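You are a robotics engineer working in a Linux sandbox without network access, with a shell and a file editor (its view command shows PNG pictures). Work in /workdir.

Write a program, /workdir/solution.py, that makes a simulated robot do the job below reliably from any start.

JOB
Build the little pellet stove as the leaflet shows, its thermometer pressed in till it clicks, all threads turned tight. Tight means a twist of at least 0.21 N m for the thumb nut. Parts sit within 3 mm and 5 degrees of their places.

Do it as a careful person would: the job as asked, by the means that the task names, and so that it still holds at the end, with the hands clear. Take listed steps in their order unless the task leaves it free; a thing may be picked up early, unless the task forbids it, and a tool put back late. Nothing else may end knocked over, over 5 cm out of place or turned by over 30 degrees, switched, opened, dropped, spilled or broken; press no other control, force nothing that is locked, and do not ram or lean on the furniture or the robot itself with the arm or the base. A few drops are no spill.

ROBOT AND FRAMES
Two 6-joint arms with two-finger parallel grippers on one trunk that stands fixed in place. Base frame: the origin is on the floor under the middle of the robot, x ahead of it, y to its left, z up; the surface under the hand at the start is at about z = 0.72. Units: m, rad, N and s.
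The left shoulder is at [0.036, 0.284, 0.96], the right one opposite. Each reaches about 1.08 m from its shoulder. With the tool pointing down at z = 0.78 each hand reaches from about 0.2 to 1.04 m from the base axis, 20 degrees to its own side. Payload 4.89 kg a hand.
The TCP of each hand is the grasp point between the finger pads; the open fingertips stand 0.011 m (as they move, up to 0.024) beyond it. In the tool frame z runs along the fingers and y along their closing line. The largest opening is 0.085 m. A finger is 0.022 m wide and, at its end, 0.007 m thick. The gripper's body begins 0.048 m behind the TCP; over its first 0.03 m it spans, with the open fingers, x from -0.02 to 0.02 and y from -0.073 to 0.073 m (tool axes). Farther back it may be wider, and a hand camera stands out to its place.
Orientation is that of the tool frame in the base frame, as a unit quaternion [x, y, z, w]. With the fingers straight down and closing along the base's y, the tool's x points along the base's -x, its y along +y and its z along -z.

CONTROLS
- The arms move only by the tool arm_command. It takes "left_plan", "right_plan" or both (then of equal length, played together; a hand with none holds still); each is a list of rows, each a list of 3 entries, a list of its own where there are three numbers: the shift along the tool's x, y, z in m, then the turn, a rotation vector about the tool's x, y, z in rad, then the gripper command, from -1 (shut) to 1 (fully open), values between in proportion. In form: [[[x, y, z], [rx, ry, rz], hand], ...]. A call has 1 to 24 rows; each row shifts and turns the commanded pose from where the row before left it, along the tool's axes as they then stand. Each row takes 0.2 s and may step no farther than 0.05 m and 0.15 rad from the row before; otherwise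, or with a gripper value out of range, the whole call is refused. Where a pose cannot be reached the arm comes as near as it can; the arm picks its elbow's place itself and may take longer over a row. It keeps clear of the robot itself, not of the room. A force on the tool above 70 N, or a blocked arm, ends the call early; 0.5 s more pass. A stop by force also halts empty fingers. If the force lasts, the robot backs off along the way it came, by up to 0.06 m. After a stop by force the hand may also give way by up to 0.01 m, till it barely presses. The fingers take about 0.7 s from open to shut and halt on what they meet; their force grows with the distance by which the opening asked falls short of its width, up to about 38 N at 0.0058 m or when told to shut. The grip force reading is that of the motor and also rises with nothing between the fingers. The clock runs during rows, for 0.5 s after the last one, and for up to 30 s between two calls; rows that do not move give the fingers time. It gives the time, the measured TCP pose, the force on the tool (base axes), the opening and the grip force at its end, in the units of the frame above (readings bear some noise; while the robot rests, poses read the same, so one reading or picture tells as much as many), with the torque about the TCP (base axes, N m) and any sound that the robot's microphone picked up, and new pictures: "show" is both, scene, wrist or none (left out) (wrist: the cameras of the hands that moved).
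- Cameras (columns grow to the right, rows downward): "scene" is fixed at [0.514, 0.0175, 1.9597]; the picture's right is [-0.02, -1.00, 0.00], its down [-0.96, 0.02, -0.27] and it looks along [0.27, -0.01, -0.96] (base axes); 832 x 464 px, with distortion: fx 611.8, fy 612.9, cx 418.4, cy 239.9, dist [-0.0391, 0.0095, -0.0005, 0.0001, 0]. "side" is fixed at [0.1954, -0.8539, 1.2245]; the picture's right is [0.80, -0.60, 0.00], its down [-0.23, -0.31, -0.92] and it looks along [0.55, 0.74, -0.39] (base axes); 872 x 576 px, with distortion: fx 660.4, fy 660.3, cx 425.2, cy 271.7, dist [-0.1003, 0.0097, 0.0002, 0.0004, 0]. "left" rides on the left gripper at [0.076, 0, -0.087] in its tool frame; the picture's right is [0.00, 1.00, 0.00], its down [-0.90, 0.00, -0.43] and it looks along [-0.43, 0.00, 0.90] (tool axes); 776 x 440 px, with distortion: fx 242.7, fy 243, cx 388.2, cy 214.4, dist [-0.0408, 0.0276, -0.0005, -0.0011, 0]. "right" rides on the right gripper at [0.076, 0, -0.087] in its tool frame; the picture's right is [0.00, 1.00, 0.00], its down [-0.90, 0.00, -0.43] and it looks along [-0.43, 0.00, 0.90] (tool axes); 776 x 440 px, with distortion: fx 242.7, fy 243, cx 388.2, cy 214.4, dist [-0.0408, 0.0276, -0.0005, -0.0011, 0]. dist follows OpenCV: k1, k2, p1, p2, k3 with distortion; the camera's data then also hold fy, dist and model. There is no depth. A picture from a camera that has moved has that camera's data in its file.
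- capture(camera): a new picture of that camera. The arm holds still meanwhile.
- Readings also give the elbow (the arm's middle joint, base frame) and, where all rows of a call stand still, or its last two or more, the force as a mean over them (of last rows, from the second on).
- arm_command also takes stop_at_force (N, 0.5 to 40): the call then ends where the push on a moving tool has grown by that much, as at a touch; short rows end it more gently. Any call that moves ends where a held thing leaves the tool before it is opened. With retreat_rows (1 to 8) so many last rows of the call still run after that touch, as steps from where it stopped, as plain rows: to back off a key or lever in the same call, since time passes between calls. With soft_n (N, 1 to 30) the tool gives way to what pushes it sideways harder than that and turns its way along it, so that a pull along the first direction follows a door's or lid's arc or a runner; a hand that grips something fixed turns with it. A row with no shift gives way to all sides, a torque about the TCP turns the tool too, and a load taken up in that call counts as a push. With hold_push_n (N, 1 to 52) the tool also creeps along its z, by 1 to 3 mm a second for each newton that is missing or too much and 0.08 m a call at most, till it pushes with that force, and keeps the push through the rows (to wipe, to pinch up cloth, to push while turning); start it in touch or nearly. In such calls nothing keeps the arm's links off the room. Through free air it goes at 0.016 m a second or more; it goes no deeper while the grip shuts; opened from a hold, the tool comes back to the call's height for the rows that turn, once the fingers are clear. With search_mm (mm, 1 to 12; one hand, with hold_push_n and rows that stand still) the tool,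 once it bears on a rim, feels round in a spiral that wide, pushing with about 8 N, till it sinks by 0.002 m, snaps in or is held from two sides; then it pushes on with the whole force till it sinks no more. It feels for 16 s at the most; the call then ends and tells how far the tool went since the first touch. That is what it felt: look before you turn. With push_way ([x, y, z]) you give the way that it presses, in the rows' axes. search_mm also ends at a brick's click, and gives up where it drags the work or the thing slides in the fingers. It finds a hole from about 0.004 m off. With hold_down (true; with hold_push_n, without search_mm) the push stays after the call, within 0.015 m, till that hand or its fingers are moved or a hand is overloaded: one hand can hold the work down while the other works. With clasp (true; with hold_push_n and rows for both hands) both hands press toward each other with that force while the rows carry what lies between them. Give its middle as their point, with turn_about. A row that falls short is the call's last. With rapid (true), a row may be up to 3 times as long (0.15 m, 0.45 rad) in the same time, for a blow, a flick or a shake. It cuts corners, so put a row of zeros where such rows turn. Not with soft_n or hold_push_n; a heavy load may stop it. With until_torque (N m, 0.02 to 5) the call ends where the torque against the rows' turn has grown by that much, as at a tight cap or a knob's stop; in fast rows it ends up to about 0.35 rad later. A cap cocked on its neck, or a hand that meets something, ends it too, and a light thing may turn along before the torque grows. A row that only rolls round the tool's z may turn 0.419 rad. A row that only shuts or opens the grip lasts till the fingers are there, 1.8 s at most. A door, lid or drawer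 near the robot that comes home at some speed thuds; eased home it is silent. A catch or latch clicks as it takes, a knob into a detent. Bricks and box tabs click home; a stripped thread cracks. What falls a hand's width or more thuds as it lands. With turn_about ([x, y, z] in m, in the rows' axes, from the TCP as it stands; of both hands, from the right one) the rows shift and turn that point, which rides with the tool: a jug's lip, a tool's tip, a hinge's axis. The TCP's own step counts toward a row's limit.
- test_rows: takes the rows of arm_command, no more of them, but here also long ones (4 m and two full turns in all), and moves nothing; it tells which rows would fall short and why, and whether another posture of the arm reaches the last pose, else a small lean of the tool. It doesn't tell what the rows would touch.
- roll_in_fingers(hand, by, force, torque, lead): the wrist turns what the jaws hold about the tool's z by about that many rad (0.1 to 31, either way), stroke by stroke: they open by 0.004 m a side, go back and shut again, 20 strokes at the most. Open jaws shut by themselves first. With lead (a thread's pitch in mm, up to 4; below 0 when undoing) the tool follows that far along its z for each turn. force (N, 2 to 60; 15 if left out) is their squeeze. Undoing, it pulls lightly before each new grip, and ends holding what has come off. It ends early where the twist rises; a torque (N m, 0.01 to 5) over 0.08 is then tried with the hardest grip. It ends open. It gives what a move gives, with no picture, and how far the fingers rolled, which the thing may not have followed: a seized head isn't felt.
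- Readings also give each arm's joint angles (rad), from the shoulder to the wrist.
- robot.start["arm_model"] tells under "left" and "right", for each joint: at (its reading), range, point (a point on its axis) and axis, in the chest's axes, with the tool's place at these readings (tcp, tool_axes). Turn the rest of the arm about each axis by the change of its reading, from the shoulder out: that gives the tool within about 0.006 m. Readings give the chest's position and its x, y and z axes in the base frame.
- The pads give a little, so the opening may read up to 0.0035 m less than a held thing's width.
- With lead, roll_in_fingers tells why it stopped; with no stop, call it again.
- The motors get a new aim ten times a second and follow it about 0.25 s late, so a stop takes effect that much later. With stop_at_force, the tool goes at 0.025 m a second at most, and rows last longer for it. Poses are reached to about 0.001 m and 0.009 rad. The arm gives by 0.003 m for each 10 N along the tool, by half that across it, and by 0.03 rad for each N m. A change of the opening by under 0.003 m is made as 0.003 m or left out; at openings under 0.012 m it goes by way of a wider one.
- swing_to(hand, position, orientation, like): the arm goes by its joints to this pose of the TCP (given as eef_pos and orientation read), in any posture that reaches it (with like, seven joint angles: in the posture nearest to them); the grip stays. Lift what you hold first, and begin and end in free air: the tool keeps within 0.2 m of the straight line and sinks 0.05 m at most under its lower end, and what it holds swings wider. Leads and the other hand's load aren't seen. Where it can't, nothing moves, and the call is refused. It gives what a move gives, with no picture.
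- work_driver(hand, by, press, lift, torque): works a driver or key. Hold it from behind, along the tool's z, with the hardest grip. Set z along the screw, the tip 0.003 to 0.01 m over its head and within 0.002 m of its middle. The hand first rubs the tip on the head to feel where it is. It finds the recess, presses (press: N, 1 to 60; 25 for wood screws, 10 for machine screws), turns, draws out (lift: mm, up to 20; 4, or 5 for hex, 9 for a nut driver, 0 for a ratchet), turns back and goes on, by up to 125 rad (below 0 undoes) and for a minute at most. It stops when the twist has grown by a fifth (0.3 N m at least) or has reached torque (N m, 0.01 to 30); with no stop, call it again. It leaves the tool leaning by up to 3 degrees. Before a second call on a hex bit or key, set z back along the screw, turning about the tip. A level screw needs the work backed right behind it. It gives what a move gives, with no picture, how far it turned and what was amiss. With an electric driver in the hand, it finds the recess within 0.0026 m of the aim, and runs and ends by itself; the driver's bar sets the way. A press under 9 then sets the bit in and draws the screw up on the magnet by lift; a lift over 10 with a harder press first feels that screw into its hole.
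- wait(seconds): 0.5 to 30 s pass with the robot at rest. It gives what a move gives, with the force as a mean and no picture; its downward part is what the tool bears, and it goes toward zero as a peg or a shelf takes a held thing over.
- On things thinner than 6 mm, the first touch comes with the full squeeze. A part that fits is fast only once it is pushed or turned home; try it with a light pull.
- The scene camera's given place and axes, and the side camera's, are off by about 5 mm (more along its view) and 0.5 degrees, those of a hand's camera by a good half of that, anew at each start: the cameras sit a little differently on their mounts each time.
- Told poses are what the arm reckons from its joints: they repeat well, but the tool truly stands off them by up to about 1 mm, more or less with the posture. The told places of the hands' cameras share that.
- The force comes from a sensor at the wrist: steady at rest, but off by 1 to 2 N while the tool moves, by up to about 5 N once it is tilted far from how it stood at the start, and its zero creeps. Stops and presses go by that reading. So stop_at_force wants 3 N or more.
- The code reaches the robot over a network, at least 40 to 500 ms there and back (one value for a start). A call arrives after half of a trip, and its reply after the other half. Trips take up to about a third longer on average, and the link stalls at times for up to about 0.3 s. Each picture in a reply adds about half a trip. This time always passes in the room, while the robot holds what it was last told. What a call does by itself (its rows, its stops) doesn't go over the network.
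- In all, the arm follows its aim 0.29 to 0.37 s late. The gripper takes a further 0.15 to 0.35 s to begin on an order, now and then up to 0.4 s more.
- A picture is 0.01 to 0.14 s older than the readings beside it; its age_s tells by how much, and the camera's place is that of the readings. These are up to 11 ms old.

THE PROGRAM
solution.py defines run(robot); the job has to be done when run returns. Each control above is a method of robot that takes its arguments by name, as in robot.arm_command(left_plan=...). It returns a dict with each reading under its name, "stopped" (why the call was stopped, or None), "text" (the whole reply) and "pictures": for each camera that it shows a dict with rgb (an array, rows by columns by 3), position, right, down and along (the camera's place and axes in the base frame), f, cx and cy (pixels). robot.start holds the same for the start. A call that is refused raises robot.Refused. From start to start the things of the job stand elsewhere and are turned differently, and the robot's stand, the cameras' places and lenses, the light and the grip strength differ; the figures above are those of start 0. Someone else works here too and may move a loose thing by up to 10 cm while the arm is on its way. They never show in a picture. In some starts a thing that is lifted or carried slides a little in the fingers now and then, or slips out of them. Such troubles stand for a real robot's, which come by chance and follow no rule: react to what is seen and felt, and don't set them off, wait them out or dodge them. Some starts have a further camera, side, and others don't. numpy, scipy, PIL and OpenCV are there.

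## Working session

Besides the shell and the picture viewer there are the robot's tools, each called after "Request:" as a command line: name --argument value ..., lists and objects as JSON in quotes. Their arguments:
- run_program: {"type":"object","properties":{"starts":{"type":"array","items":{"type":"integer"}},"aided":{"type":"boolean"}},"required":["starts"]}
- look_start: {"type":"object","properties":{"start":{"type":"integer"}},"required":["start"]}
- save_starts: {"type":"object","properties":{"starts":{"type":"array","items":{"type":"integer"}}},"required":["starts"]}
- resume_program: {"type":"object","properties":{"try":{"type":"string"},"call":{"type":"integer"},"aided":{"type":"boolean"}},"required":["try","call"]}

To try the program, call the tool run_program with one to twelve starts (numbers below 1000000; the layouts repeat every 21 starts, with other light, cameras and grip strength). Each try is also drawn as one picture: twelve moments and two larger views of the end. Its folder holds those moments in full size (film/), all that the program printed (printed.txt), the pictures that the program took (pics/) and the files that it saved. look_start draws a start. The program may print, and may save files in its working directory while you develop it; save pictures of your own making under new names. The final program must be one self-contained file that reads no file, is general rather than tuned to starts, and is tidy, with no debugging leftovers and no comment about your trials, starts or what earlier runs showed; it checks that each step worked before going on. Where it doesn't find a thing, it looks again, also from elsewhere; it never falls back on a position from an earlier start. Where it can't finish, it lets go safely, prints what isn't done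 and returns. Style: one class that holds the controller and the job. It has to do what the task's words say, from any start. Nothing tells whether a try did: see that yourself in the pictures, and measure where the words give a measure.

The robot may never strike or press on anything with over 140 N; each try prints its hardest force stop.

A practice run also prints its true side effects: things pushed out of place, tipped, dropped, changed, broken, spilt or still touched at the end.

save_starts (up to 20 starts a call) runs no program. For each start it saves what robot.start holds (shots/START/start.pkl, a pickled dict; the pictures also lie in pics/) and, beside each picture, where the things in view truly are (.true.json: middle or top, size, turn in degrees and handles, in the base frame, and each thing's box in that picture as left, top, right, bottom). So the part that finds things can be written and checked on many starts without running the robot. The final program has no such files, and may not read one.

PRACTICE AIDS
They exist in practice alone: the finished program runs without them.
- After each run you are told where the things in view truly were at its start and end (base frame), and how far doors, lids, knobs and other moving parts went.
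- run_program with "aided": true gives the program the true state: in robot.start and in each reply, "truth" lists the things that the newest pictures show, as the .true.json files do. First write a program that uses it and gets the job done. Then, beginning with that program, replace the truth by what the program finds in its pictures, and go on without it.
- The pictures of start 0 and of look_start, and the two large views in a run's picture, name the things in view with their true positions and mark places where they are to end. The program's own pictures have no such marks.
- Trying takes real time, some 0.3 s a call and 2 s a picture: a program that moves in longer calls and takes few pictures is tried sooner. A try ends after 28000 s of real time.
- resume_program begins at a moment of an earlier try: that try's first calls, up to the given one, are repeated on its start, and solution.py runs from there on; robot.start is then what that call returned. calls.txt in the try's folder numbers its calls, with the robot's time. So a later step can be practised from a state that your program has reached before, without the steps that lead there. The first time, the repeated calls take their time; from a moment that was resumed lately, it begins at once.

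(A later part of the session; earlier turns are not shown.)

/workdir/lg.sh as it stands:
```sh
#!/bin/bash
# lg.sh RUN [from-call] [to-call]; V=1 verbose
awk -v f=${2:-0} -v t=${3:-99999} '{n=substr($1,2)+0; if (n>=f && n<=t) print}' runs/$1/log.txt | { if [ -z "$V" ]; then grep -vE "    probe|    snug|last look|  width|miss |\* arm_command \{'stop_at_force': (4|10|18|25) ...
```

```bash
cd /workdir; V=1 W=200 ./lg.sh 036_start241 255 345; ls runs/036_start241/snaps | tr '\n' ' ' | sed 's/[0-9]*.pkl//g'
```

```text
[255]     probe [0. 0. 0.] [-0.061 -0.805 10.637] [ 0.1 -0.2  0.5] [-0.01 -0.04  0.  ]
[256]     probe [0. 0. 0.] [-0.163 -0.706  9.837] [-0.6  0.   0.4] [-0.027 -0.035  0.   ]
[257]     probe [0. 0. 0.] [-0.161 -0.806  9.137] [-0.9  0.2  0.3] [-0.028 -0.011  0.   ]
[258]     probe [0. 0. 0.] [-0.063 -0.705  7.437] [-0.6 -0.1  0.2] [-0.016 -0.007  0.   ]
[259]     probe [0. 0. 0.] [-0.16  -0.906  6.637] [-0.5  0.  -0.3] [ 0.012  0.029 -0.   ]
[260]     probe [0. 0. 0.] [-0.86  -0.917  6.037] [ 0.4 -0.2  0.3] [ 0.084 -0.027  0.   ]
[261]     probe [0. 0. 0.] [-0.758 -1.015  4.237] [-0.3  0.   0.2] [-0.004 -0.023  0.   ]
[262]    * arm_command {'stop_at_force': 4} stopped in row 7 (right hand): force
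[262]   lowered F [ 0.1 -1.6 -0.8] M [ 0.07 -0.08  0.08] [-0.611 -0.315  1.426]
[263]   hold 0.54* (0.0 0.2 -0.0 | -0.01 0.01 -0.01) 0.51 (0.4 1.1 0.6 | -0.01 0.06 -0.18) 0.53 (2.1 0.1 -0.2 | -0.01 0.78 -0.01) F [ 0.1 -1.3 -1.2]
[263]   before release [-0.531 -0.088  1.382] 0.3
[268]   parent base 0.47 (0.6 0.0 0.0 | 0.19)
[268]   seat grate 0.63 0.67 [-1.483  1.125  0.365] 1.9 err [-0.2  1.3  0.1] yaw 89.0
[268] == checkpoint step 5 grate t 601.8 real 889
[270]   find base 0.49 of [0.49] (862.7 22.9 720.0 | -0.71) 
[270]   parent base 0.68 (0.2 -0.4 0.0 | -0.02)
[270]   sway 0.94 [-4.534 -0.495 51.787] err [-0.3  1.2 -0.1] tilt 6 yaw -91.0
[280]   find base 0.49 of [0.49] (864.1 22.8 720.0 | -0.49) 
[280]   parent base 0.62 (-0.1 -0.3 0.0 | 0.03)
[280]   sway 0.9 [ 0.493 -0.293 52.012] err [1.4 1.7 0. ] yaw -91.0
[280] == checkpoint righted t 636.3 real 925
[282]   find base 0.54 of [0.54] (864.0 22.4 720.0 | -0.32) 
[282]   parent base 0.71 (0.0 -0.1 0.0 | -0.02)
[282] take hood left lean 23 skew 0 width 0.0174 open 0.047
[284]   find hood 0.69 of [0.69] (1040.6 385.1 720.0 | -5.30) err [ 1.1  0.8 -0.3] yaw -95.0
[287]   last look 0.78 (-0.2 0.3 0.3 | 0.20)
[288]   width 0.0179 (0.1 -0.3 0.2 | -0.16 -0.36 -0.13)
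[291]   hold 0.52 (0.0 0.2 -0.0 | 0.03 0.03 -0.22) 0.58* (-0.1 0.6 -0.9 | 0.02 0.01 0.02) 0.60 (-0.5 0.6 -0.5 | 0.02 0.33 -0.04) F [ 1.1  0.6 -6.6]
[293]   hold 0.62* (-0.1 0.1 0.1 | 0.03 0.01 0.03) 0.60 (-0.1 0.1 0.2 | 0.03 0.04 0.01) 0.60 (-0.3 0.1 0.4 | 0.03 0.39 -0.09) F [ 1.8  0.4 -6.5]
[294]     miss (0.1 -0.4 0.8 | -0.07 0.03 -0.19)
[296]     probe [0. 0. 0.] [-0.623 -0.396 30.156] [-0.2  0.2 -0.2] [ 0.011 -0.002  0.   ]
[297]     probe [0. 0. 0.] [-0.224 -0.194 29.056] [ 0.2  0.2 -0.1] [ 0.007 -0.002  0.   ]
[298]     probe [0. 0. 0.] [-0.224 -0.194 29.056] [-0.4  0.1 -0.2] [ 0.003  0.004 -0.   ]
[299]     probe [0. 0. 0.] [-0.224 -0.194 27.256] [-0.1  0.   0. ] [ 0.006 -0.01   0.   ]
[300]     probe [0. 0. 0.] [ 0.072 -0.088 26.156] [1.3 0.3 0.2] [ 0.253  0.082 -0.   ]
[301]     probe [0. 0. 0.] [ 0.204 -0.352 25.668] [0.5 0.4 0.2] [ 0.081  0.016 -0.   ]
[302]     probe [0. 0. 0.] [ 0.273 -0.187 24.356] [ 0.6  0.8 -0.1] [ 0.173  0.022 -0.   ]
[303]     probe [0. 0. 0.] [ 0.503 -0.25  24.168] [ 0.9  0.7 -0.1] [ 0.075  0.028 -0.   ]
[304]     probe [0. 0. 0.] [ 0.334 -0.417 23.08 ] [ 0.2  0.4 -0.1] [ 0.017 -0.014  0.   ]
[306]     probe [0 0 0] [ 0.234 -0.418 22.58 ] [ 0.3 -0.1  0. ] [ 0.012  0.006 -0.   ]
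[307]     probe [0 0 0] [ 0.002 -0.153 21.168] [0.6 0.1 0.5] [ 0.077  0.014 -0.   ]
[308]     probe [0 0 0] [ 0.132 -0.118 20.98 ] [0.  0.4 0.5] [-0.017  0.016  0.   ]
[309]     probe [0 0 0] [ 0.501 -0.116 19.667] [0.7 0.1 0.7] [ 0.013  0.034 -0.   ]
[310]     probe [0 0 0] [ 0.472 -0.085 18.456] [ 1.  -0.4  0.7] [ 0.165  0.004 -0.   ]
[311]     probe [0 0 0] [ 0.235 -0.353 17.28 ] [0.  0.1 0.8] [-0.125 -0.006  0.   ]
[312]     probe [0 0 0] [ 0.372 -0.086 17.156] [ 1.  -0.4  0.4] [ 0.173  0.014 -0.   ]
[313]     probe [0 0 0] [ 0.033  0.013 15.48 ] [ 0.  -0.4  0.3] [-0.068 -0.006  0.   ]
[314]     probe [0 0 0] [ 0.173 -0.022 14.256] [ 1.4 -0.3  0.9] [ 0.212  0.038 -0.   ]
[315]     probe [0 0 0] [ 0.034 -0.087 13.88 ] [ 0.  -0.8  0.3] [-0.058 -0.032  0.   ]
[316]     probe [0 0 0] [ 0.373 -0.121 12.556] [ 1.5 -0.5  0.5] [ 0.203  0.04  -0.   ]
[317]     probe [0 0 0] [ 0.334 -0.086 11.38 ] [ 0.1 -0.5  0.4] [-0.093 -0.01   0.   ]
[318]    * arm_command {'stop_at_force': 4} stopped in row 12 (left hand): force
[318]   lowered F [ 0.2 -0.2 -4.4] M [ 0.15  0.07 -0.16] [ 0.765 -0.053  1.032]
[319]   hold 0.71* (0.0 0.6 0.3 | 0.02 -0.03 0.03) 0.72 (-0.0 0.7 0.6 | 0.01 0.09 -0.02) 0.73 (-0.1 0.8 0.7 | 0.02 0.23 -0.04) F [ 0.2  0.1 -5.1]
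[319]   before release [0.326 0.553 1.017] 0.0
[324]   seat hood 0.77 0.8 [-0.335 -0.392  0.53 ] 0.4 err [0.9 0.  0.3] yaw -90.0
[324] == checkpoint step 6 hood t 720.7 real 1018
[324] take nut left lean 0 skew 0 width 0.028 open 0.058
[328]   find nut 0.70 of [0.7] (593.9 250.3 720.0 | -0.13) err [1.9 1.3 0.5] yaw -134.0
[328]   both 0.68 (593.7 250.1 720.0 | -0.13) err [1.7 1.1 0.5] yaw -134.0
[331]   last look 0.88 (0.4 0.5 -0.4 | 0.00)
[332]   width 0.0273 (0.3 -0.2 -0.1 | 0.00 0.23 -0.24)
[335]   hold 0.89* (-0.3 1.4 -0.0 | -0.00 0.01 -0.00) 0.90 (-0.2 1.4 -0.1 | -0.00 0.02 -0.00) 0.90 (-0.8 1.4 0.7 | -0.00 -0.24 -0.00) F [ 0.5  0.3 -0.4]
[335]   parent hood 0.7 (0.9 0.5 0.0 | 0.08)
[337]   hold 0.94* (-0.2 -0.0 -0.0 | 0.00) 0.94 (-0.1 0.0 -0.0 | 0.00) 0.96 (-0.5 -0.0 0.4 | -0.00 -0.16 0.00) F [0.2 0.2 0. ]
[337]   parent hood 0.73 (0.4 -0.1 0.0 | 0.06)
[340]     miss (0.3 0.1 -0.5 | -0.01 0.12 0.26)
[341]    * arm_command {'stop_at_force': 4} stopped in row 11 (left hand): force
[341]   lowered F [0.7 0.  0.5] M [-0.06  0.06  0.  ] [ 0.969 -0.562  7.738]
[342]   hold 0.90* (0.2 0.2 0.3 | -0.00) 0.92 (-0.1 0.2 0.7 | 0.00) 0.93 (-0.2 0.2 0.9 | -0.00 -0.23 -0.00) F [0.7 0.4 0.4]
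[342]   before release [ 0.869 -0.284  7.477] 0.1
[343]    * roll_in_fingers {'hand': 'left', 'by': 31, 'force': 15, 'torque': 0.3, 'lead': 1.25} None ['fingers rolled: 18.151', 'strokes: 7']
[343]   rolled 18.151 [-0.624 -2.486  3.669]
[344]    * roll_in_fingers {'hand': 'left', 'by': 31, 'force': 15, 'torque': 0.3, 'lead': 1.25} None ['fingers rolled: 15.882', 'strokes: 6']
[344]   rolled 15.882 [-1.308 -2.949  0.581]
[345]    * roll_in_fingers {'hand': 'left', 'by': 31, 'force': 15, 'torque': 0.3, 'lead': 1.25} the twist at the wrist rose to the torque asked for ['fingers rolled: 4.381', 'strokes: 4', 'stopped: th
[345]   rolled 4.381 [-0.348  0.338  0.498]
 0003.png  0005.png  0007.png  0009.png  0011.png  0013.png  0015.png  0018.png  0020.png  0022.png  0024.png  0027.png  0029.png  0031.png  0033.png  0036.png  0039.png  0045.png  0047.png  0050.png  0053.png  0055.png  0058.png  0063.png  0065.png  0083.png  0086.png  0088.png  0091.png  0094.png  0098.png  0100.png  0116.png  0119.png  0121.png  0123.png  0126.png  0130.png  0132.png  0156.png  0159.png  0161.png  0163.png  0166.png  0172.png  0175.png  0178.png  0180.png  0181.png  0183.png  0185.png  0187.png  0190.png  0194.png  0196.png  0231.png  0234.png  0236.png  0238.png  0241.png  0246.png  0248.png  0263.png  0266.png  0268.png  0270.png  0280.png  0282.png  0284.png  0287.png  0291.png  0293.png  0319.png  0322.png  0324.png  0326.png  0328.png  0331.png  0335.png  0337.png  0342.png  0348.png  0350.png  0352.png  0354.png  0356.png  0358.png  0361.png  0365.png  0370.png  0373.png  0375.png  0378.png  0383.png  0385.png  0388.png  0394.png  0396.png  0398.png  0400.png  0403.png  0407.png  0409.png  0413.png  0416.png  0422.png  0434.png  0436.png  0438.png  0440.png  0443.png  0447.png  0449.png  0464.png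  0467.png  0469.png  0472.png  0475.png  0479.png  0481.png  0484.png  0487.png  0489.png  0492.png  0494.png  0497.png  0502.png  0504.png  0508.png  0511.png  0513.png  0515.png  0518.png  0522.png  0524.png  0529.png  0540.png  0542.png  0544.png  0546.png  0549.png  0555.png  0557.png  0559.png  0561.png  0564.png  0568.png  0570.png  0575.png  0578.png  0580.png 
```

```bash
cd /workdir; V=1 W=200 ./lg.sh 036_start242 310 402
```

```text
[316]   find base 0.45 of [0.45] (854.0 77.7 720.0 | -2.67) 
[316]   parent base 0.48 (-0.1 -0.1 0.0 | 0.02)
[316]   sway 0.86 [ 3.824 -0.183 51.895] err [-0.1  1.6 -0. ] tilt 2 yaw -93.0
[325]   find base 0.51 of [0.51] (855.4 77.9 720.0 | -2.94) 
[325]   parent base 0.58 (0.0 -0.6 0.0 | -0.09)
[325]   sway 0.94 [-3.232 -0.215 51.885] err [ 0.8  1.  -0.1] tilt 4 yaw -93.0
[334]   find base 0.53 of [0.53] (856.1 77.8 720.0 | -2.96) 
[334]   parent base 0.59 (-0.2 -0.7 0.0 | -0.07)
[334]   sway 0.95 [ 0.359 -0.307 51.997] err [ 1.1  0.6 -0. ] yaw -93.0
[334] == checkpoint righted t 708.2 real 991
[336]   find base 0.47 of [0.47] (855.1 76.8 720.0 | -2.85) 
[336]   parent base 0.71 (0.1 -0.1 0.0 | -0.07)
[336] take hood left lean 23 skew 0 width 0.0174 open 0.047
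[338]   find hood 0.66 of [0.66] (1063.0 422.5 720.0 | -5.03) err [ 0.5  0.2 -0.3] yaw -95.0
[338] take hood left lean 30 skew 0 width 0.0174 open 0.047
[342]   find hood 0.62 of [0.62] (1064.2 422.6 720.0 | -5.26) err [ 1.7  0.2 -0.3] yaw -95.0
[342]   both 0.64 (1063.2 422.5 720.0 | -5.07) err [ 0.6  0.2 -0.3] yaw -95.0
[345]   last look 0.69 (0.5 0.1 0.1 | 0.06)
[346]   width 0.018 (0.8 -0.1 0.2 | 0.35 0.05 0.18)
[349]   hold 0.65* (-0.2 0.3 -0.0 | -0.00 -0.02 -0.11) 0.65 (-0.1 0.3 -0.1 | -0.00 -0.03 -0.11) 0.72 (-1.2 0.3 0.3 | 0.00 0.53 -0.15) F [ 1.   1.4 -8.1]
[351]   hold 0.68* (-0.2 0.0 -0.1 | -0.01 0.01 -0.05) 0.66 (-0.1 -0.1 -0.2 | 0.01 0.02 -0.05) 0.74 (-1.1 0.0 0.2 | -0.01 0.50 -0.10) F [ 0.8  1.1 -8.1]
[352]     miss (0.2 -0.3 0.2 | -0.18 -0.18 -0.18)
[354]     probe [0. 0. 0.] [ 0.51  -0.317 30.374] [-0.5  0.1  0.4] [-0.049 -0.016  0.   ]
[355]     probe [0. 0. 0.] [ 0.015 -0.442 29.074] [-0.2 -0.1  0. ] [-0.018 -0.024  0.   ]
[356]     probe [0. 0. 0.] [ 0.51  -0.317 28.174] [-0.3  0.  -0.2] [-0.003 -0.01   0.   ]
[357]     probe [0. 0. 0.] [ 0.005 -0.243 26.774] [-0.6  0.2  0.4] [-0.063 -0.012  0.   ]
[358]     probe [0. 0. 0.] [ 0.52  -0.517 25.674] [-0.6 -0.1  0. ] [-0.034 -0.024  0.   ]
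[359]     probe [0. 0. 0.] [ 0.115 -0.437 24.574] [-0.5  0.1  0.1] [-0.03  -0.016  0.   ]
[360]     probe [0. 0. 0.] [ 0.115 -0.437 24.574] [-0.3  0.  -0.2] [-0.013 -0.02   0.   ]
[361]     probe [0. 0. 0.] [ 0.52  -0.517 23.474] [-0.1  0.3 -0.2] [-0.005 -0.008  0.   ]
[362]     probe [0. 0. 0.] [ 0.51  -0.317 21.974] [-0.3  0.1 -0.2] [-0.003 -0.026  0.   ]
[364]     probe [0 0 0] [ 0.41  -0.322 20.774] [ 0.1 -0.1  0. ] [ 0.004  0.006 -0.   ]
[365]     probe [0 0 0] [-0.09  -0.348 19.774] [ 0.1 -0.4  0.7] [-0.034  0.014  0.   ]
[366]     probe [0 0 0] [ 0.609 -0.312 18.474] [-0.2 -0.2  0.3] [-0.017 -0.008  0.   ]
[367]     probe [0 0 0] [ 0.11  -0.337 17.374] [-0.1 -0.3  0.3] [-0.013 -0.002  0.   ]
[368]     probe [0 0 0] [ 0.609 -0.312 17.174] [ 0.1 -0.5 -0.1] [ 0.024 -0.01   0.   ]
[369]     probe [0 0 0] [ 0.604 -0.212 15.774] [ 0.3 -0.5  0.6] [-0.016  0.     0.   ]
[370]     probe [0 0 0] [ 0.51  -0.317 14.674] [ 0.2 -0.4  0.3] [-0.001  0.004  0.   ]
[371]     probe [0 0 0] [ 0.699 -0.107 13.774] [ 0.1 -0.3  0.4] [-0.005  0.018  0.   ]
[372]     probe [0 0 0] [ 0.699 -0.107 12.674] [ 0.5 -0.1  0.3] [ 0.001  0.006 -0.   ]
[373]     probe [0 0 0] [-0.005 -0.043 11.374] [ 0.2 -0.1  0.3] [ 0.009  0.006 -0.   ]
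[374]    * arm_command {'stop_at_force': 4} stopped in row 13 (left hand): force
[374]   lowered F [ 0.7  1.5 -6.6] M [-0.23  0.17 -0.1 ] [-0.2   -0.153  0.174]
[375]   hold 0.59 (0.2 -0.2 0.0 | -0.00 0.06 -0.00) 0.65 (0.1 -0.2 -0.2 | 0.01 0.18 0.06) 0.72* (-0.8 -0.1 0.2 | -0.01 0.64 -0.03) F [ 0.9  1.1 -6.5]
[375]   before release [-0.411 -0.121  0.059] 0.5
[380]   seat hood 0.73 0.78 [-0.67  -0.111  0.084] 0.5 err [ 0.8  0.3 -0.2] yaw -93.0
[380] == checkpoint step 6 hood t 795.9 real 1066
[380] take nut left lean 0 skew 0 width 0.028 open 0.058
[384]   find nut 0.65 of [0.65] (819.8 277.0 720.0 | 0.40) err [0.8 0.  0.5] yaw 148.0
[384]   both 0.66 (819.6 277.1 720.0 | 0.40) err [0.6 0.1 0.5] yaw 148.0
[387]   last look 0.9 (0.8 -0.2 -0.1 | 0.00)
[388]   width 0.0279 (0.1 0.2 0.2 | -0.36 -0.02 -0.06)
[391]   hold 0.81* (-0.4 0.1 -0.1 | -0.00 0.01 -0.00) 0.79 (-0.3 0.1 -0.2 | -0.00 0.03 -0.00) 0.91 (-1.8 0.3 1.6 | 0.00 -0.22 -0.00) F [-0.2  0.7 -0.3]
[391]   parent hood 0.65 (0.6 0.7 0.0 | -0.16)
[393]   hold 0.89* (-0.2 -0.0 0.1 | -0.00 0.01 0.00) 0.90 (-0.3 -0.0 0.3 | -0.00 0.02 0.00) 0.94 (-1.5 0.1 1.8 | 0.00 -0.54 -0.00) F [-0.3  0.9  0. ]
[393]   parent hood 0.68 (-0.1 -0.1 0.0 | -0.02)
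[394]     miss (-0.2 0.0 -0.6 | 0.00 -0.24 0.00)
[395]    * arm_command {'stop_at_force': 4} stopped in row 11 (left hand): force
[395]   lowered F [0.  0.2 0.2] M [-0.07 -0.03  0.03] [ 0.658 -0.317  7.46 ]
[396]   hold 0.91* (-0.3 0.3 -0.0 | -0.00 0.02 -0.00) 0.90 (-0.3 0.3 -0.0 | -0.00 0.03 -0.00) 0.94 (-0.9 0.3 0.7 | 0.00 0.34 -0.00) F [0.1 0.1 0.3]
[396]   before release [ 0.973 -0.033  7.471] 0.2
[397]    * roll_in_fingers {'hand': 'left', 'by': 31, 'force': 15, 'torque': 0.3, 'lead': 1.25} None ['fingers rolled: 18.326', 'strokes: 7']
[397]   rolled 18.326 [-1.668 -1.423  4.787]
[398]    * roll_in_fingers {'hand': 'left', 'by': 31, 'force': 15, 'torque': 0.3, 'lead': 1.25} None ['fingers rolled: 15.708', 'strokes: 6']
[398]   rolled 15.708 [-1.062 -1.015  1.979]
[399]    * roll_in_fingers {'hand': 'left', 'by': 31, 'force': 15, 'torque': 0.3, 'lead': 1.25} the twist at the wrist rose to the torque asked for ['fingers rolled: 4.52', 'strokes: 4', 'stopped: the
[399]   rolled 4.52 [0.193 0.253 0.949]
```

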